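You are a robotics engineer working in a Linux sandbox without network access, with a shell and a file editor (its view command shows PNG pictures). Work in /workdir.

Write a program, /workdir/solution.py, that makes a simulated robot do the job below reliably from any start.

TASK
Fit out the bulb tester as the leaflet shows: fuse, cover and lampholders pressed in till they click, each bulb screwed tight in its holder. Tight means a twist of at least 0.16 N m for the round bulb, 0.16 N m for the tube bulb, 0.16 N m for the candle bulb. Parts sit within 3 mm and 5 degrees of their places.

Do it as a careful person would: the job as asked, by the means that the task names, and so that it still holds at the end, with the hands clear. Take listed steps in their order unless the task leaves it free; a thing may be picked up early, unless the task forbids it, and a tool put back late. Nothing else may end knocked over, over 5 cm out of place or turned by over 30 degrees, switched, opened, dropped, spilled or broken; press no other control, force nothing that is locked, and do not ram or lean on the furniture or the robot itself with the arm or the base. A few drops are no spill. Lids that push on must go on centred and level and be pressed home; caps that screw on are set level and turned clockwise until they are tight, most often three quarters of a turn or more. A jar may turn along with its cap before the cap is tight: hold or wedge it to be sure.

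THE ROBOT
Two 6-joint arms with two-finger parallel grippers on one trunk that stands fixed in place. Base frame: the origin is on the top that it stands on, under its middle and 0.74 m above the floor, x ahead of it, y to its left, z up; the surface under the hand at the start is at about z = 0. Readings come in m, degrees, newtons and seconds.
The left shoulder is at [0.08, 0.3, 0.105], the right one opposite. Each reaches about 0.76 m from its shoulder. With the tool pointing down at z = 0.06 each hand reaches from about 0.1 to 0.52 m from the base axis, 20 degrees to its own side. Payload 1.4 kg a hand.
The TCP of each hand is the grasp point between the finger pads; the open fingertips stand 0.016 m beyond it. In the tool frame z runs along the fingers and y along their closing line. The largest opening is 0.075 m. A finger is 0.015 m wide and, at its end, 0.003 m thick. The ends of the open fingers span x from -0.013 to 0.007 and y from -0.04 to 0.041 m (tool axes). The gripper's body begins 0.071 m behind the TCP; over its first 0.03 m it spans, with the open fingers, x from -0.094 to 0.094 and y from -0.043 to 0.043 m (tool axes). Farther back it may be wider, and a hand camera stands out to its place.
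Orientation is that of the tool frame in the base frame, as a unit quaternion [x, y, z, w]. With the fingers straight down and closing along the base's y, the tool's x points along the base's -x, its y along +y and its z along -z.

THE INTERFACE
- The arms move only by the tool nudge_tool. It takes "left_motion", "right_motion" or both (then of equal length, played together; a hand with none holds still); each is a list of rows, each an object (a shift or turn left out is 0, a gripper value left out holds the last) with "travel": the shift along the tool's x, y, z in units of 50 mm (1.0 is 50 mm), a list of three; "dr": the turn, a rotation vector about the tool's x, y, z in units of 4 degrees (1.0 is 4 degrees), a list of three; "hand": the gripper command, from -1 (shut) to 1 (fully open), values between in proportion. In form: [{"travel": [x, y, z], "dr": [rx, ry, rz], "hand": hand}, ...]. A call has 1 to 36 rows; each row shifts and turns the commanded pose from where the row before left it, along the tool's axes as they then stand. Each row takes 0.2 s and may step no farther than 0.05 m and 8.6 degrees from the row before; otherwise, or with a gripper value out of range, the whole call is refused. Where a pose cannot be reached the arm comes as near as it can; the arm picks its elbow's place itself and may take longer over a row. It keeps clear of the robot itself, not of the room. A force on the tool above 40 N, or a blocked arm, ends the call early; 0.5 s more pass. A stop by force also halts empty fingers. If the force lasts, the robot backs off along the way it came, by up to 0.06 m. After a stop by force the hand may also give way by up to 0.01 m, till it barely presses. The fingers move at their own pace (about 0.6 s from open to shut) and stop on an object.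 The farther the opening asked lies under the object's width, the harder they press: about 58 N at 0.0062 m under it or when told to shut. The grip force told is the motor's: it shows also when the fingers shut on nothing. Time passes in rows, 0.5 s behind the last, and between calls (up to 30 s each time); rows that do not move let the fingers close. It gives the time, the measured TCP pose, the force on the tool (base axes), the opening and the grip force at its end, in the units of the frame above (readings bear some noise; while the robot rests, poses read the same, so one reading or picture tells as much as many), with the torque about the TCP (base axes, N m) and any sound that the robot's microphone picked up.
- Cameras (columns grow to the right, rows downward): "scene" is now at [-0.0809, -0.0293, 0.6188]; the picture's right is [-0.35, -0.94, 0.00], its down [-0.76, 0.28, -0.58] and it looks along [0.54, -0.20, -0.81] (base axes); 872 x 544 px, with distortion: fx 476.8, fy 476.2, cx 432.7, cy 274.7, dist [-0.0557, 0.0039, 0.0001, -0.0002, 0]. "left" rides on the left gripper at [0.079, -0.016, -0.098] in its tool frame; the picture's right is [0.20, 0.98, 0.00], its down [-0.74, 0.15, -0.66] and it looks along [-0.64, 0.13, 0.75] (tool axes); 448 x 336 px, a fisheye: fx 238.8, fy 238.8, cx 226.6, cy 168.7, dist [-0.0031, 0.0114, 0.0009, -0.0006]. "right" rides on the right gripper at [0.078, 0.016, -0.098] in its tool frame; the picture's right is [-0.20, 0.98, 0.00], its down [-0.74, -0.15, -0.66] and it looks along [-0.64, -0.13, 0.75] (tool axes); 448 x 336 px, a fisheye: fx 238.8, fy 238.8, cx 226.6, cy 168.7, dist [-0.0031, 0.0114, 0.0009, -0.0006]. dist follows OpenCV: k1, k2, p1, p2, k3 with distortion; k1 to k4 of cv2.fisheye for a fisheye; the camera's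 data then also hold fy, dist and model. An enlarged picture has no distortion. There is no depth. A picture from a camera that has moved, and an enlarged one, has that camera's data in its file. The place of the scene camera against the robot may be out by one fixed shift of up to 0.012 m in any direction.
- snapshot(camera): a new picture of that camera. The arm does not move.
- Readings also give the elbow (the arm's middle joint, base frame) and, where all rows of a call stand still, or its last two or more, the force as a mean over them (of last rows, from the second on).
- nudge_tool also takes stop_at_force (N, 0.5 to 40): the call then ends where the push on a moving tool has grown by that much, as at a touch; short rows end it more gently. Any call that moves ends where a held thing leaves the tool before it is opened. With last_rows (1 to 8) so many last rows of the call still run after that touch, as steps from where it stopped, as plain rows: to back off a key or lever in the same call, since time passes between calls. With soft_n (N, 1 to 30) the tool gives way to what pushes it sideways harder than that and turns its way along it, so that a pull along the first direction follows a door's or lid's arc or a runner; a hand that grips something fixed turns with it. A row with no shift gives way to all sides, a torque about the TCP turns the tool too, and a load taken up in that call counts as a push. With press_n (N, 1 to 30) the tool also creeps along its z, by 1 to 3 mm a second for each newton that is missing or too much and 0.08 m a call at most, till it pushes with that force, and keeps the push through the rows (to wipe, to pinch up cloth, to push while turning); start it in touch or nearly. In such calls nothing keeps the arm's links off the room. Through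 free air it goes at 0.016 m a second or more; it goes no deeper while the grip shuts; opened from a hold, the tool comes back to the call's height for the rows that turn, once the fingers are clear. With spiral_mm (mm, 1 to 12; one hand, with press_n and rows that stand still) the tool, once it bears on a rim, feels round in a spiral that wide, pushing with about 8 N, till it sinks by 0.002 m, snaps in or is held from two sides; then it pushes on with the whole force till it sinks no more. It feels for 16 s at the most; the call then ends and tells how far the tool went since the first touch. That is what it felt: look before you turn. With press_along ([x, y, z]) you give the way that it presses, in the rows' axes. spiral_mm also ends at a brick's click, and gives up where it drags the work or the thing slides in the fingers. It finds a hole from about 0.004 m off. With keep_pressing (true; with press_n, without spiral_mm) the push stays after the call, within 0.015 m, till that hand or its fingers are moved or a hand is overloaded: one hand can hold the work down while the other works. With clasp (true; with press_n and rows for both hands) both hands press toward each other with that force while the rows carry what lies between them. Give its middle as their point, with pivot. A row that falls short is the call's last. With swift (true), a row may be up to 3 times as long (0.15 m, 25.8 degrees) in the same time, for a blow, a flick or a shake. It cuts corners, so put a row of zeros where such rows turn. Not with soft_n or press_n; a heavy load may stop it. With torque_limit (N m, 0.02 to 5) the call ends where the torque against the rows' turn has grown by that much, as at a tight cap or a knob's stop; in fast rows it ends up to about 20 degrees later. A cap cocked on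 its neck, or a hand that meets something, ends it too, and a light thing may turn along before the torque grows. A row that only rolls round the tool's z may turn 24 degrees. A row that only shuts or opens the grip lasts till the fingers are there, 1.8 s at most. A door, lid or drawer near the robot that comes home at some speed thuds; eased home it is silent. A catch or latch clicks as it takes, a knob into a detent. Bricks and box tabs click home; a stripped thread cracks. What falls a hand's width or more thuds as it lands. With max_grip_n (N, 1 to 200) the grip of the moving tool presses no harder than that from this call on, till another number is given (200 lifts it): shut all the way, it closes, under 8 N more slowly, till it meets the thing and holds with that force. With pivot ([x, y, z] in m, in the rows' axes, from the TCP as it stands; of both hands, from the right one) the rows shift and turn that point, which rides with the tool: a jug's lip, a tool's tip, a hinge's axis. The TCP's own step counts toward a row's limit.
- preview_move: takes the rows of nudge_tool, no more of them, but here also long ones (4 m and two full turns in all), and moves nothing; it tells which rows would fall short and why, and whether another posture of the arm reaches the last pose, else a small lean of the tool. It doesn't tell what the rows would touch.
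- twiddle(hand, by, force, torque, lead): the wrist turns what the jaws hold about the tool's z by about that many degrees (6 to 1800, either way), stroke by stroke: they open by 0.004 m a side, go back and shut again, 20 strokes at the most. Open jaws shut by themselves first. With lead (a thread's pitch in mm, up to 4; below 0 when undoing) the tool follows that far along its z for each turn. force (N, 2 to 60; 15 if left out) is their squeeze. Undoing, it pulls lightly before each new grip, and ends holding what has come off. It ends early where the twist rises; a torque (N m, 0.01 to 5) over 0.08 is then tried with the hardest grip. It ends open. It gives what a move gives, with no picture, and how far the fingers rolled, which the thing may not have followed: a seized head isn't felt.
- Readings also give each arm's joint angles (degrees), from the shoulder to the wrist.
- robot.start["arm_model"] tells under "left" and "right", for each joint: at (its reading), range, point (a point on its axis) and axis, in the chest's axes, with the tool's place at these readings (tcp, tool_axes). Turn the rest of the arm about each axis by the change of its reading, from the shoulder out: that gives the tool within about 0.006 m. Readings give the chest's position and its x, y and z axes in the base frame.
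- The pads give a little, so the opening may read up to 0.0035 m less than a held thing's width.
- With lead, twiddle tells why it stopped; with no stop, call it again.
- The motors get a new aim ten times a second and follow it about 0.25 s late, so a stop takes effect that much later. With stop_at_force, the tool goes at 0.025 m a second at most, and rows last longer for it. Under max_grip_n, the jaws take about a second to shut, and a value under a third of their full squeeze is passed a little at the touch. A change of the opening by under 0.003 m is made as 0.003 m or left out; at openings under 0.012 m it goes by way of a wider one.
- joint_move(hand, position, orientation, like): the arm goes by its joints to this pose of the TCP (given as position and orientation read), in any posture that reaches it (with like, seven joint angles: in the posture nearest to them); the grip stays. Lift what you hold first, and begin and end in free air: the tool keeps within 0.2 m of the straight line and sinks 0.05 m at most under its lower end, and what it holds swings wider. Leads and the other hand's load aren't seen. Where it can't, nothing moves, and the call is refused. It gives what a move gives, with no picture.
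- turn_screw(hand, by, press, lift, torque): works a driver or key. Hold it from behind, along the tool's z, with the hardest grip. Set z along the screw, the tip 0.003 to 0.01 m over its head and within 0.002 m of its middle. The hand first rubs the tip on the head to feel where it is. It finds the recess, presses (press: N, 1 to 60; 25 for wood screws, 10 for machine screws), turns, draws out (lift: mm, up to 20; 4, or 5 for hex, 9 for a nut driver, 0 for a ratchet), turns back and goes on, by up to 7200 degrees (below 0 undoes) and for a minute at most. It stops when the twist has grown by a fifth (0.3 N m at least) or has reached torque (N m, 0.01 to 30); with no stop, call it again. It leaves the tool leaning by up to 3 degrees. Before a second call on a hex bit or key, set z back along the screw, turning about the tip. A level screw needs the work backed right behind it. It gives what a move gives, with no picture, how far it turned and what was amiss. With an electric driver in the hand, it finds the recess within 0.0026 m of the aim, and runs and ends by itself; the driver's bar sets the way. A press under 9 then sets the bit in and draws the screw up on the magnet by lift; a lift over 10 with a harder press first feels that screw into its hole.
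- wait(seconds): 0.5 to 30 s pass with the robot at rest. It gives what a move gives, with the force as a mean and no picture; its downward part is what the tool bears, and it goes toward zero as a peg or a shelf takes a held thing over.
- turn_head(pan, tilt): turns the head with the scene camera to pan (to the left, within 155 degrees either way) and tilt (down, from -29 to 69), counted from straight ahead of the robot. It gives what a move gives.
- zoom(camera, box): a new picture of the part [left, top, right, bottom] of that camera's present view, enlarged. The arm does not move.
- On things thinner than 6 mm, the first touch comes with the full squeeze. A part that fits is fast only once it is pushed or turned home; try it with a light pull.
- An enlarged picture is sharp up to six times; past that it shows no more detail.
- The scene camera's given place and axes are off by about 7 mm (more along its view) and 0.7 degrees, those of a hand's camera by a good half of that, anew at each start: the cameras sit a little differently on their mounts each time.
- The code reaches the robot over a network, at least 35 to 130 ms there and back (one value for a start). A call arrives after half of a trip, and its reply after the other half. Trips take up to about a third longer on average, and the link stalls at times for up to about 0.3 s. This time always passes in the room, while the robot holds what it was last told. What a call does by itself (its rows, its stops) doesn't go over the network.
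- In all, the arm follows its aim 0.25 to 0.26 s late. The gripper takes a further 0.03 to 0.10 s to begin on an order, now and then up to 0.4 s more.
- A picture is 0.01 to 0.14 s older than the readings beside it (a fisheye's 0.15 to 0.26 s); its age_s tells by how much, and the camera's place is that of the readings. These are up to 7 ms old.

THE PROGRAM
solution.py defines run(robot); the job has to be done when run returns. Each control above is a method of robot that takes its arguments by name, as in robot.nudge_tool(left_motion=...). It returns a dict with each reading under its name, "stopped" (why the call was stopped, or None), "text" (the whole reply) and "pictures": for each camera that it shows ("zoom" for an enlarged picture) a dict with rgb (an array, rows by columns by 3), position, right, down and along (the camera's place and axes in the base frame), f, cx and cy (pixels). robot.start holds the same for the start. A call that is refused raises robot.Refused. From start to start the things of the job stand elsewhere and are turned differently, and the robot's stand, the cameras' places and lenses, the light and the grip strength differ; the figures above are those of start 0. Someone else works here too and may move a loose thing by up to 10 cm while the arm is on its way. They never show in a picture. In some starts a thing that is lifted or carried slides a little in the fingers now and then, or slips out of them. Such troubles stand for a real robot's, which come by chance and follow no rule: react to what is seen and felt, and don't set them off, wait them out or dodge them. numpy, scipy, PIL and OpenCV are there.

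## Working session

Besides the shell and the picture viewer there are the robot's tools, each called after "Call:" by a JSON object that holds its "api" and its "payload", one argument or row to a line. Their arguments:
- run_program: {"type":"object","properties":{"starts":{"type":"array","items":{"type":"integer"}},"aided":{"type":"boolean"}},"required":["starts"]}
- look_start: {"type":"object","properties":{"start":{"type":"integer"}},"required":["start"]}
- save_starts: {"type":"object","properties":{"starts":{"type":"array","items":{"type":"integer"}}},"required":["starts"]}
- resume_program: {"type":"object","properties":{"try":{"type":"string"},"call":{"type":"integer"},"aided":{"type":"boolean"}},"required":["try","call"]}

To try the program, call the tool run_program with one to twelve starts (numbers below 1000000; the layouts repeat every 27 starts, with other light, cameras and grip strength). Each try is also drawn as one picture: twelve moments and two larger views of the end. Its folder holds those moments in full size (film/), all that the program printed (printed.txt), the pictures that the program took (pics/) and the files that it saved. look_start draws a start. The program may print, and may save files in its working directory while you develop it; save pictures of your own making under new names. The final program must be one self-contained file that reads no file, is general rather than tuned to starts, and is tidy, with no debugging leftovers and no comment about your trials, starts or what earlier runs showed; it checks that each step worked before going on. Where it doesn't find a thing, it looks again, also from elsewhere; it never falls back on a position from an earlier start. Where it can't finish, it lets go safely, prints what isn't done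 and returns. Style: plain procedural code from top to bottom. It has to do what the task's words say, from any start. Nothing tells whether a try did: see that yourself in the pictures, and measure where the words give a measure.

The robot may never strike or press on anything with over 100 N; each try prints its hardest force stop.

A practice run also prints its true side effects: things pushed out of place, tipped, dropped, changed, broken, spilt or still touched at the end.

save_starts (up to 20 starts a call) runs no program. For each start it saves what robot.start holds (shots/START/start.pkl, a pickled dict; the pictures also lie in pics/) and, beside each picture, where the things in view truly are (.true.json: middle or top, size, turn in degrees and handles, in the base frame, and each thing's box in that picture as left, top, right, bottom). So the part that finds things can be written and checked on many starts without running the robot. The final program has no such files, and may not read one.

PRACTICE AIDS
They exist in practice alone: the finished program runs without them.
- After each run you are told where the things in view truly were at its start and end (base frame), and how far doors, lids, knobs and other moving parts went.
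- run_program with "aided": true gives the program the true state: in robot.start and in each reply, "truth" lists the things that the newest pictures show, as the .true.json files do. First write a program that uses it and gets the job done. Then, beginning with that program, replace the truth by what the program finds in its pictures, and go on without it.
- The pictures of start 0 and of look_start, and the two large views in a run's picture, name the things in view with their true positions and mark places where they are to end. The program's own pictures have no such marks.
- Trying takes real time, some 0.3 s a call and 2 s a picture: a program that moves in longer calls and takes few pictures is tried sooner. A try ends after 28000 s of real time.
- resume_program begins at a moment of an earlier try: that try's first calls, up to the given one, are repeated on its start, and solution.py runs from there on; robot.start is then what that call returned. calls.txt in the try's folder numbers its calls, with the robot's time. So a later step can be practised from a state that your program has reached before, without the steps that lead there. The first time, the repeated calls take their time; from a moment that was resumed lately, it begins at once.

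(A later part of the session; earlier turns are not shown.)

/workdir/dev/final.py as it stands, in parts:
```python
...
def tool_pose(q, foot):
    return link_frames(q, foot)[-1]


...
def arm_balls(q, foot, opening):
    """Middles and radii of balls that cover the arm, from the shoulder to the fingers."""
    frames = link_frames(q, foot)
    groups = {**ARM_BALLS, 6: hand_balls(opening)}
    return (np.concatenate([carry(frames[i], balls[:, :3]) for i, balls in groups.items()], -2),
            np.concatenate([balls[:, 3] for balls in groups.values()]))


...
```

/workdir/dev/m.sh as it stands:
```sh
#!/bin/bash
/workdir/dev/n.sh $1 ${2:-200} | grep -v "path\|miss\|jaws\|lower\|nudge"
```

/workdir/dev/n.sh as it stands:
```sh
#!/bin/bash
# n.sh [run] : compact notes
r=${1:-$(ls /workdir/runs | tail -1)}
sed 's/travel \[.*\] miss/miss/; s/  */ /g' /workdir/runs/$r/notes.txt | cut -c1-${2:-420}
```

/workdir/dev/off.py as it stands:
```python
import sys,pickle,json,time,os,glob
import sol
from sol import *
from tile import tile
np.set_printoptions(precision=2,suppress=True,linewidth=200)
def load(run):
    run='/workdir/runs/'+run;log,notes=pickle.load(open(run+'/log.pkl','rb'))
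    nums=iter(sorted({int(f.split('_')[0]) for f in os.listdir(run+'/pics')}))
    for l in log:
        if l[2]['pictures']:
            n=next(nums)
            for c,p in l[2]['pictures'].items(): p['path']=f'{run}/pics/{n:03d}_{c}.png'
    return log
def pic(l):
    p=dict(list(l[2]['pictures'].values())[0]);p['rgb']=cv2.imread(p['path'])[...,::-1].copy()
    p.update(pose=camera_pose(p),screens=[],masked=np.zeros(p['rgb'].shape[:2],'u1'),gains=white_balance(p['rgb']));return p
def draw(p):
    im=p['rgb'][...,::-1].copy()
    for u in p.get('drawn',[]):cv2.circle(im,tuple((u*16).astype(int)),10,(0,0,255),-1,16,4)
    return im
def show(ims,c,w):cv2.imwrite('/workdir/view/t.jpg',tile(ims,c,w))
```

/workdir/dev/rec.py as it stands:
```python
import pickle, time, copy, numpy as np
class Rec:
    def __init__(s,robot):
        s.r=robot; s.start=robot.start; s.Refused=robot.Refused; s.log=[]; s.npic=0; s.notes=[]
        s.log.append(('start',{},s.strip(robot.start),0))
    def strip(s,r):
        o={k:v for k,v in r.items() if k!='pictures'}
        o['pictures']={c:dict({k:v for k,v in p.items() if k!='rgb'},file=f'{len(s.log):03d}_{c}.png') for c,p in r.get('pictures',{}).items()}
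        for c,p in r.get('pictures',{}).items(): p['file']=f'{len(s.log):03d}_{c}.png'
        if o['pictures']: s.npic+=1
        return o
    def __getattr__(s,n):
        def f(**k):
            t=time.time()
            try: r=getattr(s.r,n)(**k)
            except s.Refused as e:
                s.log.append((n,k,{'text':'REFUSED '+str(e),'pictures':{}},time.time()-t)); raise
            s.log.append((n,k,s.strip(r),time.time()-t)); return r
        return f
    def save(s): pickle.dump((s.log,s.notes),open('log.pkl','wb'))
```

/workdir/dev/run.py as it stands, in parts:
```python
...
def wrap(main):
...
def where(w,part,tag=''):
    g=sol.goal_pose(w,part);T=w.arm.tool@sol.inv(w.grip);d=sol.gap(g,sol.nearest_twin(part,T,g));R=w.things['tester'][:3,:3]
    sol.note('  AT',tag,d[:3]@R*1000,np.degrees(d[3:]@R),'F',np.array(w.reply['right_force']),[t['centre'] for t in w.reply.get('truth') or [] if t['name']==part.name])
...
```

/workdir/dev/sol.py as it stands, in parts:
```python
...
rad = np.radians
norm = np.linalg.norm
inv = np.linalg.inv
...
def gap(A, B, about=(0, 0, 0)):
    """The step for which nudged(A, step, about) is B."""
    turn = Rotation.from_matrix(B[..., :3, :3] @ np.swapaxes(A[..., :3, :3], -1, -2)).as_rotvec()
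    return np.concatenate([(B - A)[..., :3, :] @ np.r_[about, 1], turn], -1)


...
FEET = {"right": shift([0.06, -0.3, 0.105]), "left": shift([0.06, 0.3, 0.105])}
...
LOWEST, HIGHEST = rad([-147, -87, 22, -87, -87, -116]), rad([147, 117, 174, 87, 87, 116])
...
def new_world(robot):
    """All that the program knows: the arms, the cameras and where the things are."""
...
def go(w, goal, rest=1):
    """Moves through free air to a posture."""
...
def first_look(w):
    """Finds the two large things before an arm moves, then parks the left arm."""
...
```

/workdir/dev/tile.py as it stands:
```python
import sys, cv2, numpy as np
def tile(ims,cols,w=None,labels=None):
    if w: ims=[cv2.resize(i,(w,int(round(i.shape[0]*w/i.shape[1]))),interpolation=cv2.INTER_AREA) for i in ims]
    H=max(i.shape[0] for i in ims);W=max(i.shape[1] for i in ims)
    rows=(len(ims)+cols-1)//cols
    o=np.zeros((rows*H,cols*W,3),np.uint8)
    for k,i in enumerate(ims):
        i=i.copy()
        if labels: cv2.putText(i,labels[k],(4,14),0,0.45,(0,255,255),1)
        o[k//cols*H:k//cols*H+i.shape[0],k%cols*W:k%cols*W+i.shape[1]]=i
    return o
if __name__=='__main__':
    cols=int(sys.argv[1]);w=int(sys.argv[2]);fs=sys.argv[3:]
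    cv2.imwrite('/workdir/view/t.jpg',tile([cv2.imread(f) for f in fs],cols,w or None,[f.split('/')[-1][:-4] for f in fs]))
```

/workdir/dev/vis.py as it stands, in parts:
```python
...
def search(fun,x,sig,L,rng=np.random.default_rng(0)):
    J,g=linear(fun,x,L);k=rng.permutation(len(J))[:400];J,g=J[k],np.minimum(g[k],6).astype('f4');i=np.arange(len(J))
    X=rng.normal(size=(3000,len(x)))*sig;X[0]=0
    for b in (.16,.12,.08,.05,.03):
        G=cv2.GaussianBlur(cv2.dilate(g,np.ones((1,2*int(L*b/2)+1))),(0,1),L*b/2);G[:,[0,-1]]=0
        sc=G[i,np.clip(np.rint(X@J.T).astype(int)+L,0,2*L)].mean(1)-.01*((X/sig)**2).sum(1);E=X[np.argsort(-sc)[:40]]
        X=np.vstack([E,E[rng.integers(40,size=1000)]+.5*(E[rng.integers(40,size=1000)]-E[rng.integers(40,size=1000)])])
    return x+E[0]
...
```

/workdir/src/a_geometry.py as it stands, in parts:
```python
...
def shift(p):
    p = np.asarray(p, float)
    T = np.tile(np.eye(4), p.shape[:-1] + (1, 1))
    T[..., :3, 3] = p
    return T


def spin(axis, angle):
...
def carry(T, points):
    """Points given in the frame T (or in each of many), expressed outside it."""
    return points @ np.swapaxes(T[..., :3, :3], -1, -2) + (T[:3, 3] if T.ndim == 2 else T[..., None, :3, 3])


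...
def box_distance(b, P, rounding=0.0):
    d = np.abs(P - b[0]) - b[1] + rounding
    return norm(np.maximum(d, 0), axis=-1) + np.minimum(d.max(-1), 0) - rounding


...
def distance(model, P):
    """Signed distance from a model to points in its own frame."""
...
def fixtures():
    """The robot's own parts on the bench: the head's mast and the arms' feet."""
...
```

View /workdir/view/t.jpg

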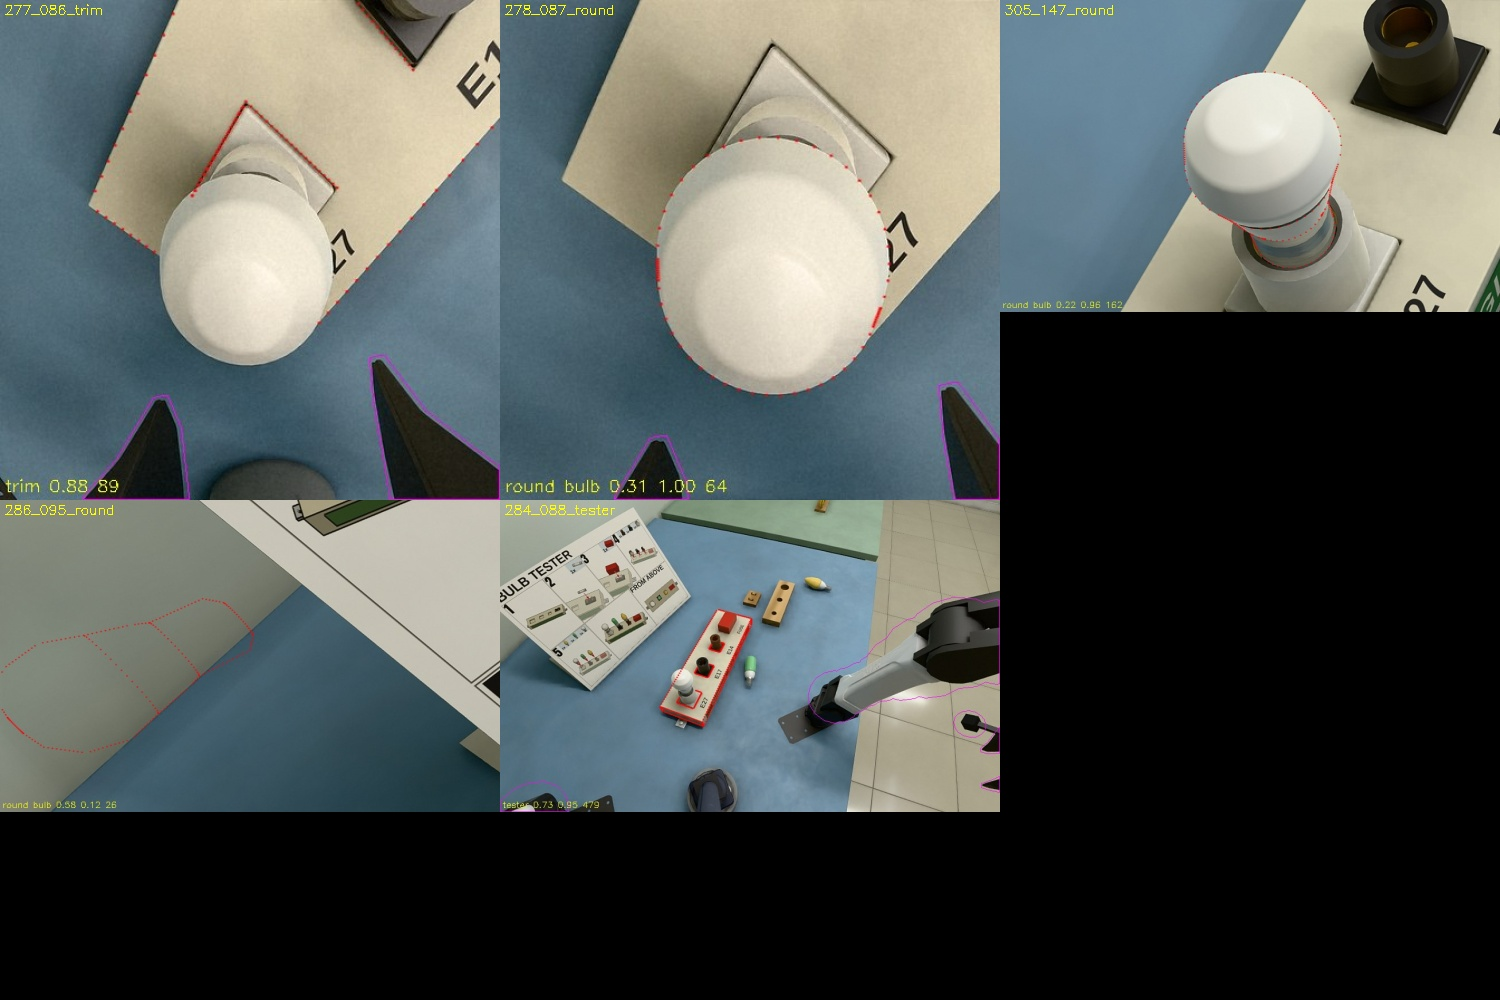

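```bash
cd /workdir && for s in 2 1 3; do grep -B2 "no free way" runs/026_start$s/notes.txt | sed 's/  */ /g' | grep "path"; done; echo; dev/m.sh 026_start3 | grep -v "^ \[" | grep -B7 -A12 "not where it was" | cut -c1-170| head -60;  dev/n.sh 026_start3 170 | grep -v "^ \[" | grep -B12 -A12 "can't see how" | head -70
```

```text
[306 532s r550] path [50. 50. 50. 50. 50. 50. 50. 50. 50. 50. 50. 50. 21.] -1.15
[373 691s r739] path [50. 50. 50. 50. 50. 50. 50. 50. 50. 50. 50. 50. 21.] 2.77
[376 697s r744] path [50. 50. 50. 50. 50. 50. 50. 50. 50. 50. 50. 50. 22.] 4.07
[411 768s r823] path [50. 50. 50. 50. 50. 50. 50. 50. 50. 50. 50. 50. 20.] -6.41
[347 628s r643] path [50. 50. 50. 50. 50. 50. 50. 50. 50. 50. 50. 50. 21.] 0.147
[488 952s r1037] path [50. 50. 50. 50. 50. 50. 50. 50. 50. 50. 50. 50. 23.] 0.889
[85 134s r156] path [ 6. 50. 50. 50. 50. 50. 50. 50. 50. 50. 50. 45. 16.] -2.5

[160 258s r266] press 12 58
[161 261s r269] press 20 snap 56.3
[161 261s r269] set in fuse cover [ 0.41 -1.3 0.98]
[164 265s r272] DONE fuse cover
[164 265s r272] SAVED 164
[164 265s r273] plan white lampholder stop 1 cost 0.49 0.0408 0.449 tilts [0.17 0. ] [ 1. -1.]
[168 273s r280] inspect hand white lampholder 0 0 0
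[168 273s r280] SETBACK fit_part the white lampholder is not where it was
[170 277s r282] SAVED 170
[175 286s r296] inspect scene white lampholder 0.673 0.983 232
[175 286s r296] vs truth whila [-7 -2 0] roubu [-4 -1 0] blala [-9 -1 -1] tubbu [-4 1 0] brola [-6 -2 0] canbu [-5 0 0] carfu [-7 0 -1] fusco [-7 0 -1] bulbl [-5 0 0] fus
[175 286s r296] plan white lampholder stop 1 cost 0.526 0.0834 0.443 tilts [0.23 0. ] [ 1. -1.]
[180 301s r306] inspect hand white lampholder 0.787 0.918 212
[180 301s r306] hand sees white lampholder [-0.58 0.38 0.22] [ 0.11 -0.12 0.06]
[187 313s r314] held 0.957 134 [-0.41 -0.14 0.24] [-0.02 0.14 0.26]
[190 321s r324] trim 0.984 61 [-0.01 -0.87 -0.3 ] [-0.01 0.08 -0.14]
[191 321s r325] held 0.867 130 [-0.08 0.03 0.03] [-0.19 0.16 -0.06]
[198 332s r338] press 12 66.1
[199 335s r341] press 20 snap 60.5
[199 335s r341] set in white lampholder [ 0.73 -1.42 0.16]
--
[367 663s r615] inspect hand round bulb 0.461 0.967 118
[367 663s r615] bulb at [-0.48 0.94 -0.09] 0.306
[367 663s r615] DONE round bulb
[367 663s r615] SAVED 367
[367 663s r616] awkward tube bulb 1.45 [0.41] 28.9 at [-2.15 0.61 49.97] y up 0.281
[367 663s r617] plan tube bulb stop 24 cost 4.5 1.03 0.405 tilts [47.02 44.74] [-1. -1.]
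[372 677s r629] inspect hand tube bulb 0.842 1 10
[372 677s r629] SETBACK fit_part the tube bulb is not where it was
[374 681s r630] SAVED 374
[379 689s r644] inspect scene tube bulb 0.894 0.96 216
[379 689s r644] vs truth whila [-7 -1 -1] roubu [-8 -2 -1] blala [-8 0 -1] tubbu [-4 1 0] brola [-8 0 -1] canbu [-5 0 0] carfu [-7 0 -1] fusco [-7 0 -1] bulbl [-5 0 0] fu
[379 689s r645] awkward tube bulb 1.51 [0.32] 28.8 at [-1.74 0.54 42.19] y up 0.328
[379 689s r645] plan tube bulb stop 24 cost 4.61 1.19 0.379 tilts [42.35 38.76] [-1. -1.]
[384 706s r654] inspect hand tube bulb 0.897 0.982 111
[384 706s r654] hand sees tube bulb [ 0.24 0.09 -1.12] [-0.66 -0.08 -0.12]
[390 716s r660] SETBACK fit_part can't see how the tube bulb sits in the fingers
[406 744s r682] SAVED 406
[412 756s r697] inspect scene tube bulb 0.938 0.962 229
[412 756s r697] vs truth whila [-7 -1 -1] roubu [-8 -2 -1] blala [-8 0 -1] tubbu [-9 -1 0] brola [-8 0 -1] canbu [-5 0 0] carfu [-7 0 -1] fusco [-7 0 -1] bulbl [-5 0 0] f
[412 756s r697] plan tube bulb stop 1 cost 1.64 0.31 1.33 tilts [38.42 50. ] [-1. 1.]
[379 689s r644] vs truth whila [-7 -1 -1] roubu [-8 -2 -1] blala [-8 0 -1] tubbu [-4 1 0] brola [-8 0 -1] canbu [-5 0 0] carfu [-7 0 -1] fusco [-7 0 -1] bulbl [-5 0 0] fu
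[379 689s r645] awkward tube bulb 1.51 [0.32] 28.8 at [-1.74 0.54 42.19] y up 0.328
[379 689s r645] plan tube bulb stop 24 cost 4.61 1.19 0.379 tilts [42.35 38.76] [-1. -1.]
[380 697s r647] path [50. 50. 50. 50. 50. 50. 50. 50. 50. 50. 50. 50. 17.] 17.4
[381 705s r651] miss [-1.47 3.47 -0.13] [-0.43 0.12 -0.38]
[384 706s r654] inspect hand tube bulb 0.897 0.982 111
[384 706s r654] hand sees tube bulb [ 0.24 0.09 -1.12] [-0.66 -0.08 -0.12]
[385 709s r655] miss [ 2.59 -1.14 -0.02] [-0.3 -0.26 0.02]
[386 710s r656] miss [-0.7 0.25 1.24] [ 0.01 -0.21 0.15]
[387 712s r657] miss [ 0.26 -0.79 -1.02] [0.53 0.01 0.25]
[388 714s r658] jaws 27.2 30.2 None
[389 716s r660] miss [ 0.93 -0.48 4.66] [-0.25 -0.67 -0.1 ]
[390 716s r660] SETBACK fit_part can't see how the tube bulb sits in the fingers
[392 719s r663] miss [ 0.08 0.64 -1.64] [0.03 0.24 0.01]
[392 719s r663] path [33. 50. 50. 50. 50. 50. 50. 50. 44. 50. 50. 50. 22.] 22.5
[394 728s r671] miss [ 0.4 -2.95 -10.24] [-1.27 -0.74 -0.06]
[395 730s r672] miss [ 1.35 0.96 -0.05] [ 0.24 -0.36 0.19]
[396 731s r673] miss [ 0.25 -0.07 -0.06] [-0.06 0.11 -0.08]
[396 731s r673] lower [-0.25 0.07 4.16] strain [ 3.41 -0.56 -10. ] F [ 0.4 -0.4 0.7]
[397 732s r674] miss [ 0.03 -0.45 -0.4 ] [-0.06 0.11 -0.08]
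[397 732s r674] lower [-0.03 0.45 2.65] strain [ 2.52 -1.72 -10. ] F [0.7 0.1 0.5]
[398 734s r675] miss [ 0.42 -0.53 -0.2 ] [-0.06 0.11 -0.08]
[398 734s r675] lower [-0.42 0.53 1.35] strain [ 2.31 -2.59 -10. ] F [-0.1 -1. 0.9]
[399 735s r676] miss [-0.71 -0.22 -0.11] [ 0.05 0.21 -0.13]
[399 735s r676] lower [0.71 0.22 0.15] strain [ 3.09 -3.24 -10. ] F [0.2 0.1 1.1]
--
[412 756s r697] vs truth whila [-7 -1 -1] roubu [-8 -2 -1] blala [-8 0 -1] tubbu [-9 -1 0] brola [-8 0 -1] canbu [-5 0 0] carfu [-7 0 -1] fusco [-7 0 -1] bulbl [-5 0 0] f
[412 756s r697] plan tube bulb stop 1 cost 1.64 0.31 1.33 tilts [38.42 50. ] [-1. 1.]
[413 762s r698] path [50. 50. 50. 50. 50. 50. 50. 50. 50. 29. 44. 50. 16.] 15.9
[415 773s r704] miss [ 4.34 -2.06 -3.17] [-0.75 -1.11 0.36]
[418 774s r707] inspect hand tube bulb 0.908 0.982 161
[418 774s r707] hand sees tube bulb [-0.99 -0.15 -1.16] [ 0.94 -0.41 0.64]
[419 777s r708] miss [ 0.53 0.46 -0.66] [-0.12 -0.33 -0.33]
[420 779s r709] miss [1.59 2.55 1.22] [ 0.19 -0.07 -0.47]
[421 780s r709] miss [-0.93 -1.64 -0.34] [-0.23 0.51 0.15]
[422 782s r710] miss [-0.79 -0.64 1.25] [-0.07 -0.02 0.13]
[423 784s r711] jaws 27.2 30.5 None
[424 785s r713] miss [0.7 2.17 7.02] [ 0.98 -0.48 0.04]
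[425 785s r714] SETBACK fit_part can't see how the tube bulb sits in the fingers
[427 788s r716] miss [0.57 0.28 1.53] [ 0.28 -0.04 -0.18]
[427 788s r716] path [32. 35. 38. 50. 50. 50. 50. 50. 50. 50. 50. 47. 23.] 22.5
[428 791s r719] miss [-0.65 -2.92 -4.78] [-0.85 0.13 -0.32]
[429 792s r720] nudge {} F [ 0.8 -1.2 1. ] M [-0.01 0.04 0.03] open 27.2 29.4 ["right hand out of reach, approached as far as the arm can: row 3 (row 3: the arm would mee
[429 792s r720] miss [ 0.32 -0.44 -13.41] [-0.19 -0.16 0.04]
[430 794s r721] miss [ 0.21 -0.44 -4.5 ] [-0.19 -0.16 0.04]
[430 794s r721] lower [-0.21 0.44 19.41] strain [ 0.32 -0.44 -4.5 ] F [ 1.2 0.2 -0.2]
[431 795s r722] miss [ 0.21 -0.44 -4.5 ] [-0.19 -0.16 0.04]
[431 795s r722] lower [-0.21 0.44 19.41] strain [ 0.45 -0.85 -8.98] F [-0.2 -0.2 0.3]
[432 796s r723] miss [ 0.21 -0.44 -1.07] [-0.19 -0.16 0.04]
[432 796s r723] lower [-0.21 0.44 19.41] strain [ 0.66 -1.36 -10. ] F [-0.6 -0.5 0.8]
[435 801s r726] miss [-0.77 -1.95 0.28] [-0.2 -0.13 -0.22]
```

```bash
cd /workdir && grep -h "out of reach" runs/026_start*/notes.txt | sed 's/.*\["right/right/' | cut -c1-420 | head -3; grep "^\[42[89] \|^\[43[0] " runs/026_start3/notes.txt | grep travel | cut -c1-90; dev/n.sh 026_start3 170 | grep -v "^ \[" | grep -B10 "hand's way" | head -24; ls runs/026_start3/pics | tail -40 | tr '\n' ' '; ls runs/026_start3/fit | grep "^168\|^372\|^384\|^418"
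```

```text
right hand out of reach, approached as far as the arm can: row 3 (row 3: the arm would meet the robot's body; short by 0.008 m and 0.0 degrees)"]
right hand out of reach, approached as far as the arm can: row 1 (row 1: the arm would meet the robot's body; short by 0.003 m and 0.0 degrees)"]
right hand out of reach, approached as far as the arm can: row 1 (row 1: the arm would meet the robot's body; short by 0.003 m and 0.0 degrees)"]
[428 791s r719] travel [ 76.02 -29.28 151.15  21.72  16.19  22.81] miss [-0.65 -2.92 -4.78
[429 792s r720] travel [ 76.19 -28.55 152.2   20.8   16.41  23.33] miss [  0.32  -0.44 -13
[430 794s r721] travel [ 76.16 -28.54 152.2   20.79  16.39  23.3 ] miss [ 0.21 -0.44 -4.5 
[451 834s r753] miss [ 1.85 1.48 -0.93] [ 0.27 -0.61 -0.11]
[452 836s r754] miss [ 1.85 1.48 -0.93] [ 0.27 -0.61 -0.11]
[453 836s r755] nudge {} F [-0.1 0.4 0.5] M [0.02 0.03 0.01] open 41.2 0 ["right hand out of reach, approached as far as the arm can: row 1 (row 1: the arm would meet the
[453 836s r755] miss [ 12.14 12.31 -19.71] [ 0.27 -0.61 -0.11]
[454 837s r755] nudge {} F [-1.3 0.2 0.2] M [-0.01 0.01 -0.01] open 41.2 0.1 ["right hand out of reach, approached as far as the arm can: row 1 (row 1: the arm would meet
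[454 837s r755] miss [ 12.14 12.31 -19.71] [ 0.27 -0.61 -0.11]
[455 838s r755] nudge {} F [0.2 0.2 1. ] M [0. 0.03 0.01] open 41.2 0.2 ["right hand out of reach, approached as far as the arm can: row 1 (row 1: the arm would meet the 
[455 838s r755] miss [ 12.14 12.31 -19.71] [ 0.27 -0.61 -0.11]
[456 839s r756] nudge {} F [-0.8 -0.1 0.4] M [-0.02 -0.02 -0.01] open 41.2 0.1 ["right hand out of reach, approached as far as the arm can: row 1 (row 1: the arm would me
[456 839s r756] miss [ 12.14 12.31 -19.71] [ 0.27 -0.61 -0.11]
[456 839s r756] SETBACK fit_part something is in the hand's way
--
[464 848s r763] hand sees tube bulb [ 0.4 0.22 -0.12] [-0.04 -0.06 -0.08]
[465 851s r764] miss [-1.27 0.17 -0.61] [-0.11 -0.15 0.46]
[466 852s r765] nudge {} F [-0.5 -0.4 0.2] M [-0.05 0.02 -0.03] open 41.2 0.1 ["right hand out of reach, approached as far as the arm can: row 2 (row 2: the arm would mee
[466 852s r765] miss [ 8.63 10.48 -18.08] [-0.02 -0.1 0.5 ]
[467 853s r765] nudge {} F [-0.5 -1.2 0.5] M [0.01 0. 0.01] open 41.2 0.1 ["right hand out of reach, approached as far as the arm can: row 2 (row 2: the arm would meet th
[467 853s r765] miss [ 8.65 10.49 -18.08] [-0.07 0.03 0.47]
[468 854s r766] nudge {} F [-0.2 -0.3 0.6] M [-0.01 0.01 -0.03] open 41.2 0 ["right hand out of reach, approached as far as the arm can: row 2 (row 2: the arm would meet 
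[468 854s r766] miss [ 8.63 10.48 -18.08] [-0.02 -0.1 0.5 ]
[469 855s r766] nudge {} F [ 0.3 0. -0.2] M [-0.02 -0.06 0.01] open 41.2 0.1 ["right hand out of reach, approached as far as the arm can: row 2 (row 2: the arm would meet
[469 855s r766] miss [ 8.63 10.48 -18.08] [-0.02 -0.1 0.5 ]
[469 855s r766] SETBACK fit_part something is in the hand's way
--
430_zoom.json 430_zoom.png 451_scene.json 451_scene.png 452_zoom.json 452_zoom.png 453_zoom.json 453_zoom.png 458_scene.json 458_scene.png 459_zoom.json 459_zoom.png 466_zoom.json 466_zoom.png 481_scene.json 481_scene.png 482_zoom.json 482_zoom.png 483_zoom.json 483_zoom.png 488_scene.json 488_scene.png 489_zoom.json 489_zoom.png 504_scene.json 504_scene.png 505_zoom.json 505_zoom.png 517_scene.json 517_scene.png 518_zoom.json 518_zoom.png 530_scene.json 530_scene.png 531_zoom.json 531_zoom.png 544_scene.json 544_scene.png 545_zoom.json 545_zoom.png 168_066_white.jpg
168_067_white.jpg
168_068_white.jpg
168_069_white.jpg
168_070_white.jpg
372_108_tube.jpg
372_109_tube.jpg
384_115_tube.jpg
384_116_tube.jpg
418_122_tube.jpg
418_123_tube.jpg
```

```bash
cd /workdir && cat > dev/pv.py <<'EOF'
# pv.py run width call... : tile raw pictures of these calls (fit overlay if there is one)
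import sys;from off import *
run=sys.argv[1];log=load(run);ims=[];lab=[]
for c in sys.argv[3:]:
    f=sorted(glob.glob(f'/workdir/runs/{run}/fit/{int(c):03d}_*'))
    ims.append(cv2.imread(f[-1] if f else list(log[int(c)][2]['pictures'].values())[0]['path']));lab.append(c)
w=int(sys.argv[2]);cv2.imwrite('/workdir/view/t.jpg',tile(ims,min(len(ims),1600//w),w,lab))
EOF
cd dev; python pv.py 026_start3 400 167 168 372 384 390 418 425 410
```

```text
(no output)
```

View /workdir/view/t.jpg

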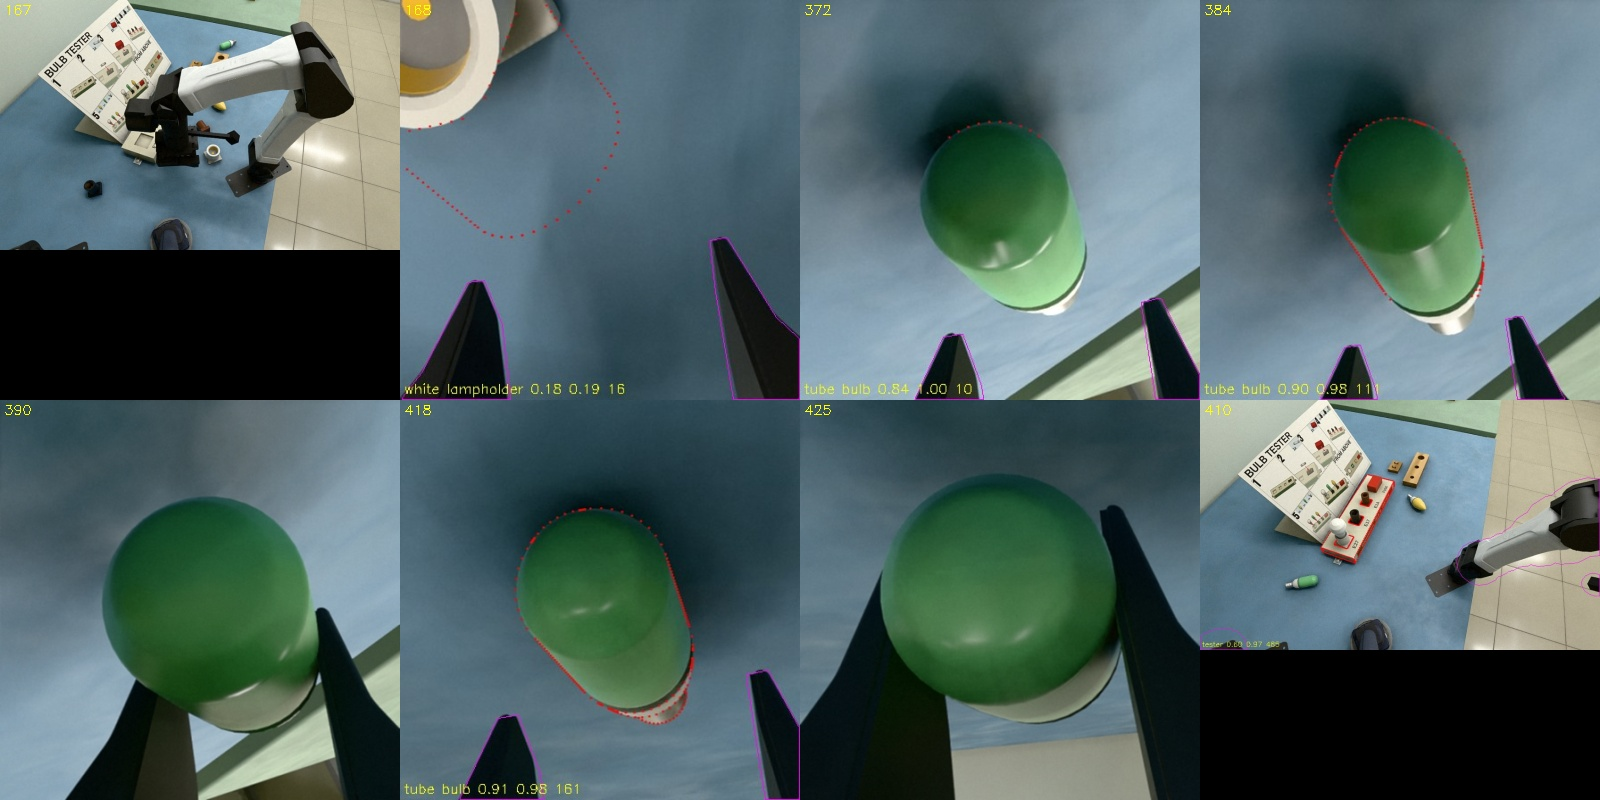

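```bash
cd /workdir/dev && cat > /tmp/a.py <<'EOF'
from off import *
import re
for q in ([76.16,-28.54,152.2,20.79,16.39,23.3],[0,-32.3,132.1,70.7,0,0])+tuple(np.array(re.search(r'travel \[(.*?)\]',l).group(1).split(),float) for l in open('/workdir/runs/026_start3/notes.txt') if l.startswith(('[455 ','[468 ')) and 'travel' in l):
    q=rad(q);P,r=arm_balls(q,FEET['right'],0.04);print(np.degrees(q),tool_pose(q,FEET['right'])[:3,3]*1000)
    for k,(m,T) in enumerate(fixtures()):
        d=(distance(m,carry(inv(T),P))-r)[3:];print('  fix',k,(d.min()*1000).round(),d.argmin()+3,(P[d.argmin()+3]*1000).round())
    D=cdist(P[:7],P[13:])-r[:7,None]-r[13:];i,j=np.unravel_index(D.argmin(),D.shape);print('  own',D.min()*1000,i,j+13)
log=load('026_start3');print(log[429][2]['text'])
EOF
PYTHONPATH=. python /tmp/a.py
```

```text
Traceback (most recent call last):
  File "/tmp/a.py", line 1, in <module>
    from off import *
  File "/workdir/dev/off.py", line 2, in <module>
    import sol
  File "/workdir/dev/sol.py", line 9, in <module>
    import cv2
ModuleNotFoundError: No module named 'cv2'
```

```bash
cd /workdir/dev && cp /tmp/a.py a.py && python a.py
```

```text
[ 76.16 -28.54 152.2   20.79  16.39  23.3 ] [145.92 -77.43  33.5 ]
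  fix 0 97.0 59 [101. -78.  79.]
  fix 1 71.0 59 [101. -78.  79.]
  fix 2 48.0 22 [  43. -167.   63.]
  fix 3 256.0 46 [137. -53.  35.]
  fix 4 74.0 22 [  43. -167.   63.]
  fix 5 293.0 62 [141. -35. 126.]
  own 51.409182208903964 0 22
[  0.  -32.3 132.1  70.7   0.    0. ] [ 186.98 -300.    101.36]
  fix 0 213.0 6 [ -61. -300.  328.]
  fix 1 263.0 3 [  11. -300.  215.]
  fix 2 120.0 43 [ 186. -278.   87.]
  fix 3 485.0 59 [ 182. -266.  155.]
  fix 4 68.0 22 [  84. -283.  193.]
  fix 5 528.0 42 [ 180. -266.  173.]
  own -4.97316316763444 1 22
[ 79.11 -31.23 152.01  26.38  18.17  27.08] [133.85 -89.67  35.44]
  fix 0 95.0 59 [ 89. -88.  81.]
  fix 1 70.0 59 [ 89. -88.  81.]
  fix 2 49.0 22 [  30. -176.   69.]
  fix 3 264.0 62 [131. -44. 127.]
  fix 4 67.0 22 [  30. -176.   69.]
  fix 5 300.0 62 [131. -44. 127.]
  own 43.356457971769835 0 22
[ 78.68 -30.37 152.29  24.9   18.75  27.02] [137.67 -87.64  33.55]
  fix 0 95.0 59 [ 93. -86.  79.]
  fix 1 70.0 59 [ 93. -86.  79.]
  fix 2 47.0 22 [  33. -173.   65.]
  fix 3 262.0 62 [135. -43. 125.]
  fix 4 70.0 22 [  33. -173.   65.]
  fix 5 299.0 62 [135. -43. 125.]
  own 46.67238817427728 0 22
time_s: 792.3
left_position: [0.3597, 0.3004, 0.6337]
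left_orientation: [0.0, 0.465, -0.001, 0.885]
left_force: [-0.3, -0.9, 0.3]
left_wrist_torque: [0.0, -0.03, -0.03]
left_gripper_width: 0.0752
left_finger_force: 0.0
left_joint angles: [-0.3, -24.7, 0.0, 80.0, 0.1, 89.6, 0.4]
left_elbow: [-0.0299, 0.2989, 0.3451]
right_position: [0.1482, -0.0848, 0.0336]
right_orientation: [-0.402, 0.856, 0.124, 0.301]
right_force: [0.8, -1.2, 1.0]
right_wrist_torque: [-0.01, 0.04, 0.03]
right_gripper_width: 0.0272
right_finger_force: 29.4
right_joint angles: [76.2, -29.1, 0.0, 152.1, 22.6, 107.2, 20.6]
right_elbow: [0.034, -0.4051, 0.3358]
right hand out of reach, approached as far as the arm can: row 3 (row 3: the arm would meet the robot's body; short by 0.008 m and 0.0 degrees)
right joints allow a turn about the tool's z of: [100.0, 0.0]
chest position: [-0.0, -0.0001, 0.105]
chest axes: [[1.0, 0.0, 0.0], [0.0, 1.0, 0.0], [0.0, 0.0, 1.0]]
head pan, tilt: [-25.1, 55.9]
```

```bash
cd /workdir && cat > solution.py <<'EOF'
import sys; sys.path.insert(0,'/workdir/dev')
from run import *
from sol import *
import sol,os
def main(robot):
    w=new_world(robot);first_look(w);go(w,rad([40,0,90,70,0,0]))
    g=np.random.default_rng(os.getpid());out=[]
    q=g.uniform(np.maximum(LOWEST,rad([-30,-99,0,-99,-50,-199]))+rad(4),np.minimum(HIGHEST,rad([125,199,199,199,50,199]))-rad(4),(400000,6))
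    T=tool_pose(q,FEET['right']);q=q[(T[:,2,3]>0.01)&(T[:,2,3]<0.16)&(T[:,2,2]<-.45)&(T[:,0,3]>0.03)]
    P,r=arm_balls(q,FEET['right'],0.075)
    d=np.array([(distance(m,carry(inv(F),P))-r)[:,3:].min(1) for m,F in fixtures()]).min(0)
    own=(norm(P[:,:7,None]-P[:,None,18:43],axis=-1)-r[:7,None]-r[18:43]).min((1,2))
    d=np.minimum(d,own);q=q[(d>0)&(d<0.07)&((P[...,2]-r)[:,3:].min(1)>0)][:500]
    for t in q:
        T=tool_pose(np.linspace(w.arm.aim,t,7),FEET['right'])
        rows=[{"travel": (s[:3] / 0.05).tolist(), "dr": (s[3:] / rad(4)).tolist()} for s in gap(np.eye(4), inv(T[:-1]) @ T[1:])]
        out.append((t,robot.r.preview_move(right_motion=rows)['text']))
    pickle.dump(out,open('prev.pkl','wb'))
run=wrap(main)
EOF
```

```text
(no output)
```

Call:
{"api": "run_program", "payload": {
  "starts": [2,8,1],
  "aided": true
}}

```text
start 2: the program ran to its end; ended at 69 s after 505 calls; force stops 0; side effects: none; picture: runs/027_start2/film.png
truly, at the start (base frame, m): white lampholder middle [0.296, 0.077, 0.022], turned -129.0 degrees; round bulb middle [0.164, -0.235, 0.019], turned -160.0 degrees; black lampholder middle [0.201, 0.109, 0.022], turned 10.0 degrees; tube bulb middle [0.24, -0.197, 0.014], turned -120.0 degrees; brown lampholder middle [0.108, 0.045, 0.015], turned -94.0 degrees; candle bulb middle [0.457, -0.559, 0.017], turned -74.0 degrees; cartridge fuse middle [0.342, -0.291, 0.005], turned -23.0 degrees; fuse cover middle [0.35, -0.008, 0.014], turned -5.0 degrees; fuse cradle middle [0.495, -0.325, 0.012], turned -45.0 degrees; bulb block middle [0.438, -0.396, 0.012], turned -45.0 degrees; leaflet middle [0.562, 0.085, 0.133], turned -57.0 degrees
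truly, at the end (base frame, m): white lampholder middle [0.296, 0.077, 0.022], turned -129.0 degrees; round bulb middle [0.164, -0.235, 0.019], turned -160.0 degrees; black lampholder middle [0.201, 0.109, 0.022], turned 10.0 degrees; tube bulb middle [0.24, -0.197, 0.014], turned -120.0 degrees; brown lampholder middle [0.108, 0.045, 0.015], turned -94.0 degrees; candle bulb middle [0.457, -0.559, 0.017], turned -74.0 degrees; cartridge fuse middle [0.342, -0.291, 0.005], turned -23.0 degrees; fuse cover middle [0.35, -0.008, 0.014], turned -5.0 degrees; leaflet middle [0.562, 0.085, 0.133], turned -57.0 degrees; fuse cradle middle [0.495, -0.325, 0.012], turned -45.0 degrees; bulb block middle [0.438, -0.396, 0.012], turned -45.0 degrees

start 8: the program ran to its end; ended at 56 s after 505 calls; force stops 0; side effects: none; picture: runs/027_start8/film.png
truly, at the start (base frame, m): white lampholder middle [0.339, -0.226, 0.022], turned -58.0 degrees; round bulb middle [0.225, -0.36, 0.019], turned 173.0 degrees; black lampholder middle [0.161, -0.044, 0.022], turned 178.0 degrees; tube bulb middle [0.475, -0.523, 0.014], turned -76.0 degrees; brown lampholder middle [0.233, 0.141, 0.015], turned 65.0 degrees; candle bulb middle [0.17, -0.21, 0.017], turned 154.0 degrees; cartridge fuse middle [0.348, -0.307, 0.005], turned -63.0 degrees; fuse cover middle [0.197, -0.109, 0.014], turned 59.0 degrees; bulb block middle [0.509, -0.396, 0.012], turned -45.0 degrees; fuse cradle middle [0.566, -0.325, 0.012], turned -45.0 degrees; leaflet middle [0.608, -0.019, 0.133], turned -50.0 degrees
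truly, at the end (base frame, m): white lampholder middle [0.339, -0.226, 0.022], turned -58.0 degrees; round bulb middle [0.225, -0.36, 0.019], turned 173.0 degrees; black lampholder middle [0.161, -0.044, 0.022], turned 178.0 degrees; tube bulb middle [0.475, -0.523, 0.014], turned -76.0 degrees; brown lampholder middle [0.233, 0.141, 0.015], turned 65.0 degrees; candle bulb middle [0.17, -0.21, 0.017], turned 154.0 degrees; cartridge fuse middle [0.348, -0.307, 0.005], turned -63.0 degrees; fuse cover middle [0.197, -0.109, 0.014], turned 59.0 degrees; leaflet middle [0.608, -0.019, 0.133], turned -50.0 degrees; fuse cradle middle [0.566, -0.325, 0.012], turned -45.0 degrees; bulb block middle [0.509, -0.396, 0.012], turned -45.0 degrees

start 1: the program ran to its end; ended at 82 s after 505 calls; force stops 0; side effects: none; picture: runs/027_start1/film.png
truly, at the start (base frame, m): white lampholder middle [0.17, 0.028, 0.022], turned -130.0 degrees; round bulb middle [0.372, -0.554, 0.019], turned -106.0 degrees; black lampholder middle [0.18, 0.107, 0.022], turned 114.0 degrees; tube bulb middle [0.536, -0.475, 0.052], turned 88.0 degrees; brown lampholder middle [0.189, -0.055, 0.015], turned -93.0 degrees; candle bulb middle [0.332, -0.419, 0.017], turned 106.0 degrees; cartridge fuse middle [0.267, -0.307, 0.005], turned 133.0 degrees; fuse cover middle [0.211, -0.222, 0.014], turned 107.0 degrees; leaflet middle [0.507, 0.065, 0.133], turned -51.0 degrees; bulb block middle [0.492, -0.428, 0.012], turned -43.0 degrees; fuse cradle middle [0.566, -0.396, 0.012], turned -45.0 degrees
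truly, at the end (base frame, m): white lampholder middle [0.17, 0.028, 0.022], turned -130.0 degrees; round bulb middle [0.372, -0.554, 0.019], turned -106.0 degrees; black lampholder middle [0.18, 0.107, 0.022], turned 114.0 degrees; tube bulb middle [0.536, -0.475, 0.052], turned 88.0 degrees; brown lampholder middle [0.189, -0.055, 0.015], turned -93.0 degrees; candle bulb middle [0.332, -0.419, 0.017], turned 106.0 degrees; cartridge fuse middle [0.267, -0.307, 0.005], turned 133.0 degrees; fuse cover middle [0.211, -0.222, 0.014], turned 107.0 degrees; leaflet middle [0.507, 0.065, 0.133], turned -51.0 degrees; bulb block middle [0.492, -0.428, 0.012], turned -43.0 degrees; fuse cradle middle [0.566, -0.396, 0.012], turned -45.0 degrees
```

```bash
cd /workdir/dev && cat > a.py <<'EOF'
from off import *
import re,collections
D=sum([pickle.load(open(f,'rb')) for f in glob.glob('/workdir/runs/027*/prev.pkl')],[])
print(collections.Counter(tuple(re.findall(r'row 6: ([^;]*)',t)) for q,t in D).most_common(8))
print([t for q,t in D if 'row 6' in t][0])
q=np.array([d[0] for d in D]);bad=np.array([bool(re.search(r'row 6: the arm would meet|rows? [\d, to-]*6 \(row \d: the arm would meet',t)) for _,t in D]);print(bad.mean(), np.mean(['meet' in t for _,t in D]))
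P,r=arm_balls(q,FEET['right'],0.075)
d=np.array([(distance(m,carry(inv(F),P))-r)[:,3:].min(1) for m,F in fixtures()]+[(norm(P[:,:7,None]-P[:,None,18:43],axis=-1)-r[:7,None]-r[18:43]).min((1,2))])*1000
for k,n in enumerate(['mast','mfoot','plate','lplate','pillar','lpillar','own']):
    s=d.argmin(0)==k
    print(n,[f'{bad[s&(d[k]>=a)&(d[k]<a+10)].sum()}/{(s&(d[k]>=a)&(d[k]<a+10)).sum()}' for a in range(0,70,10)])
pickle.dump((q,bad),open('body.pkl','wb'))
im=np.full((700,1500,3),255,'u1')
for p,b in zip(P[:,22]*1000,bad):
    c=(0,0,255) if b else (0,160,0)
    if p[2]<130: cv2.circle(im,(int(450+p[1]),int(450-p[0])),2,c,-1)
    if -240<p[1]<-60: cv2.circle(im,(int(900+p[0]),int(300-p[2])),2,c,-1)
    if p[1]<-200: cv2.circle(im,(int(900+np.hypot(p[0]-60,p[1]+300)),int(650-p[2])),2,c,-1)
for c in ((450,450),(150,390),(900,300),(900,650)):cv2.drawMarker(im,c,(0,0,0))
cv2.imwrite('/workdir/view/t.jpg',im)
EOF
python a.py
```

```text
[((), 1316), (("the arm would meet the robot's body",), 143), (('the arm would meet the other arm',), 41)]
right hand would fall short: row 6 (row 6: the arm would meet the robot's body; short by 0.004 m and 2.0 degrees; no clear posture reaches the last pose from here; it does with the tool turned by [-14.0, 4.0, 0.0] degrees about the base axes)
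0.13333333333333333 0.13333333333333333
mast ['23/29', '8/37', '0/36', '1/24', '0/25', '0/25', '0/12']
mfoot ['7/17', '5/21', '2/18', '0/25', '0/32', '0/28', '0/27']
plate ['1/1', '5/8', '2/7', '0/6', '0/5', '0/6', '0/4']
lplate ['1/2', '0/1', '1/3', '1/2', '2/5', '0/2', '0/1']
pillar ['3/3', '2/4', '0/2', '0/13', '0/23', '0/44', '0/70']
lpillar ['14/14', '14/14', '9/14', '7/25', '4/15', '1/10', '0/14']
own ['64/167', '14/130', '3/126', '6/137', '0/101', '0/94', '0/71']
```

View /workdir/view/t.jpg

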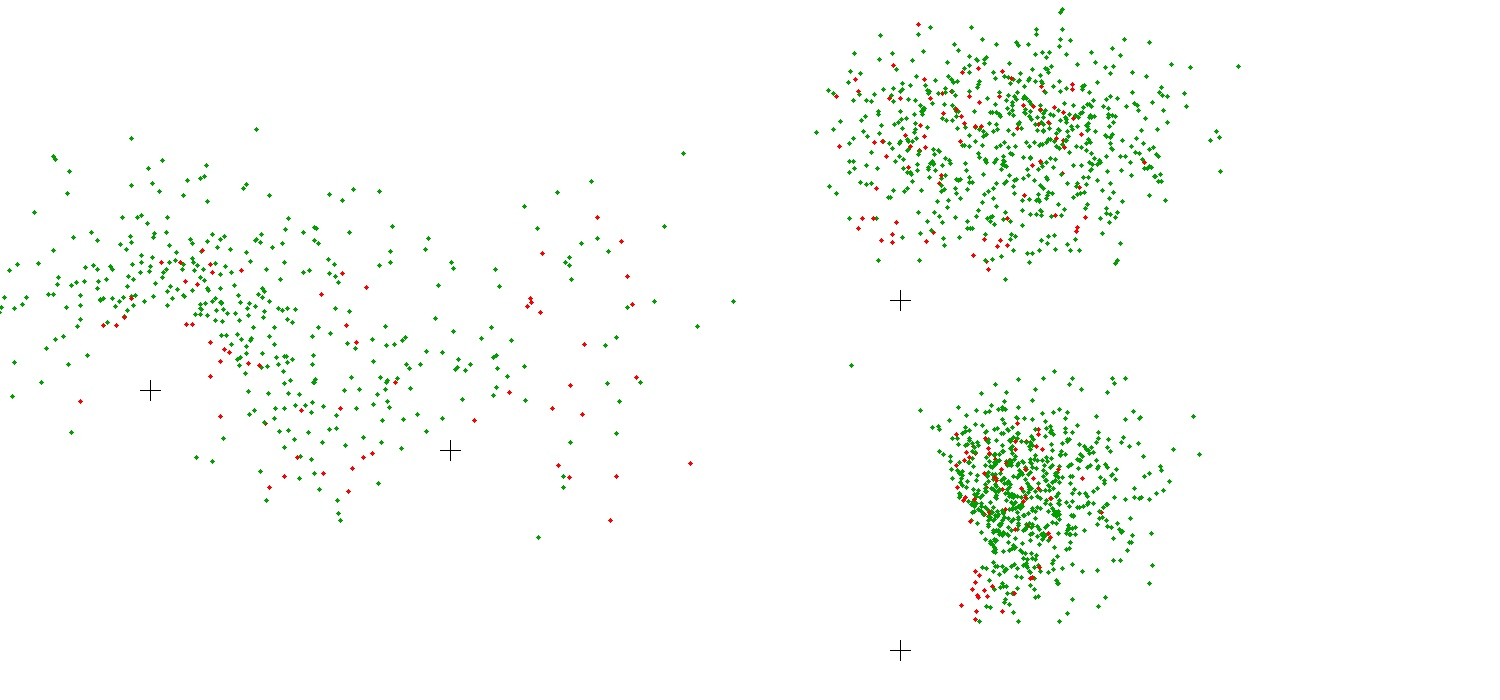

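```bash
cd /workdir/dev && cat > a.py <<'EOF'
from off import *
from scipy.optimize import minimize
D=sum([pickle.load(open(f,'rb')) for f in glob.glob('/workdir/runs/027*/prev.pkl')],[])
D=[d for d in D if 'other arm' not in d[1]]
q=np.array([d[0] for d in D]+[rad([76.2,-29.1,152.1,22.6,17.2,20.6])]*5);bad=np.array(['meet' in t for _,t in D]+[True]*5)
P,r=arm_balls(q,FEET['right'],0.075)
def parts(x):
    x=x/1000;Q=P[:,3:];R=r[3:]
    a=carry(inv(shift([x[0],0,0])@spin(Y,rad(-x[1]*1000))),Q);mast=np.hypot(a[...,0],a[...,1])-x[2]
    foot=box_distance(np.array([[0,0,0],[x[3],x[4],x[5]]]),Q)
    pl=box_distance(np.array([[x[6],-.3,0],[x[7],x[8],x[9]]]),Q)
    own=(norm(P[:,:7,None]-P[:,None,18:43],axis=-1)-r[:7,None]-r[18:43]).min(2)-x[10:17]
    return np.c_[(mast-R).min(1),(foot-R).min(1),(pl-R).min(1),own]*1000
x0=np.array([0,20,46,60,60,45,60,45,110,50]+[5]*7,float)
def loss(x):
    d=parts(x).min(1);return np.logaddexp(0,np.where(bad,d,-d)/2).sum()+1e-4*((x-x0)**2).sum()
x=minimize(loss,x0,method='BFGS',options=dict(maxiter=60,eps=1e-3)).x;print(x.round(),loss(x))
d=parts(x);k=d.argmin(1);d=d.min(1)
for i in range(10):print(i,(k==i).sum(),(bad&(k==i)).sum(),np.sort(d[bad&(k==i)])[-4:].round(),np.sort(d[~bad&(k==i)])[:4].round())
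EOF
OMP_NUM_THREADS=1 python a.py
```

```text
[ 40.  24.  24.  25. 122.  57.  53.  38. 106.  59.   3.   2.   4.  -4.   5.   5.   5.] 340.4085006807797
0 264 29 [ 2.  4.  6. 15.] [-7. -3. -2. -2.]
1 157 26 [27. 33. 36. 59.] [-19. -14. -11. -11.]
2 219 60 [1. 1. 2. 4.] [-2. -1. -1. -1.]
3 708 42 [10. 10. 11. 15.] [-3. -3. -3. -3.]
4 37 1 [-1.] [4. 6. 6. 8.]
5 64 5 [-2. -0.  0.  0.] [-1.  1.  1.  3.]
6 0 0 [] []
7 14 0 [] [23. 37. 42. 43.]
8 0 0 [] []
9 0 0 [] []
```

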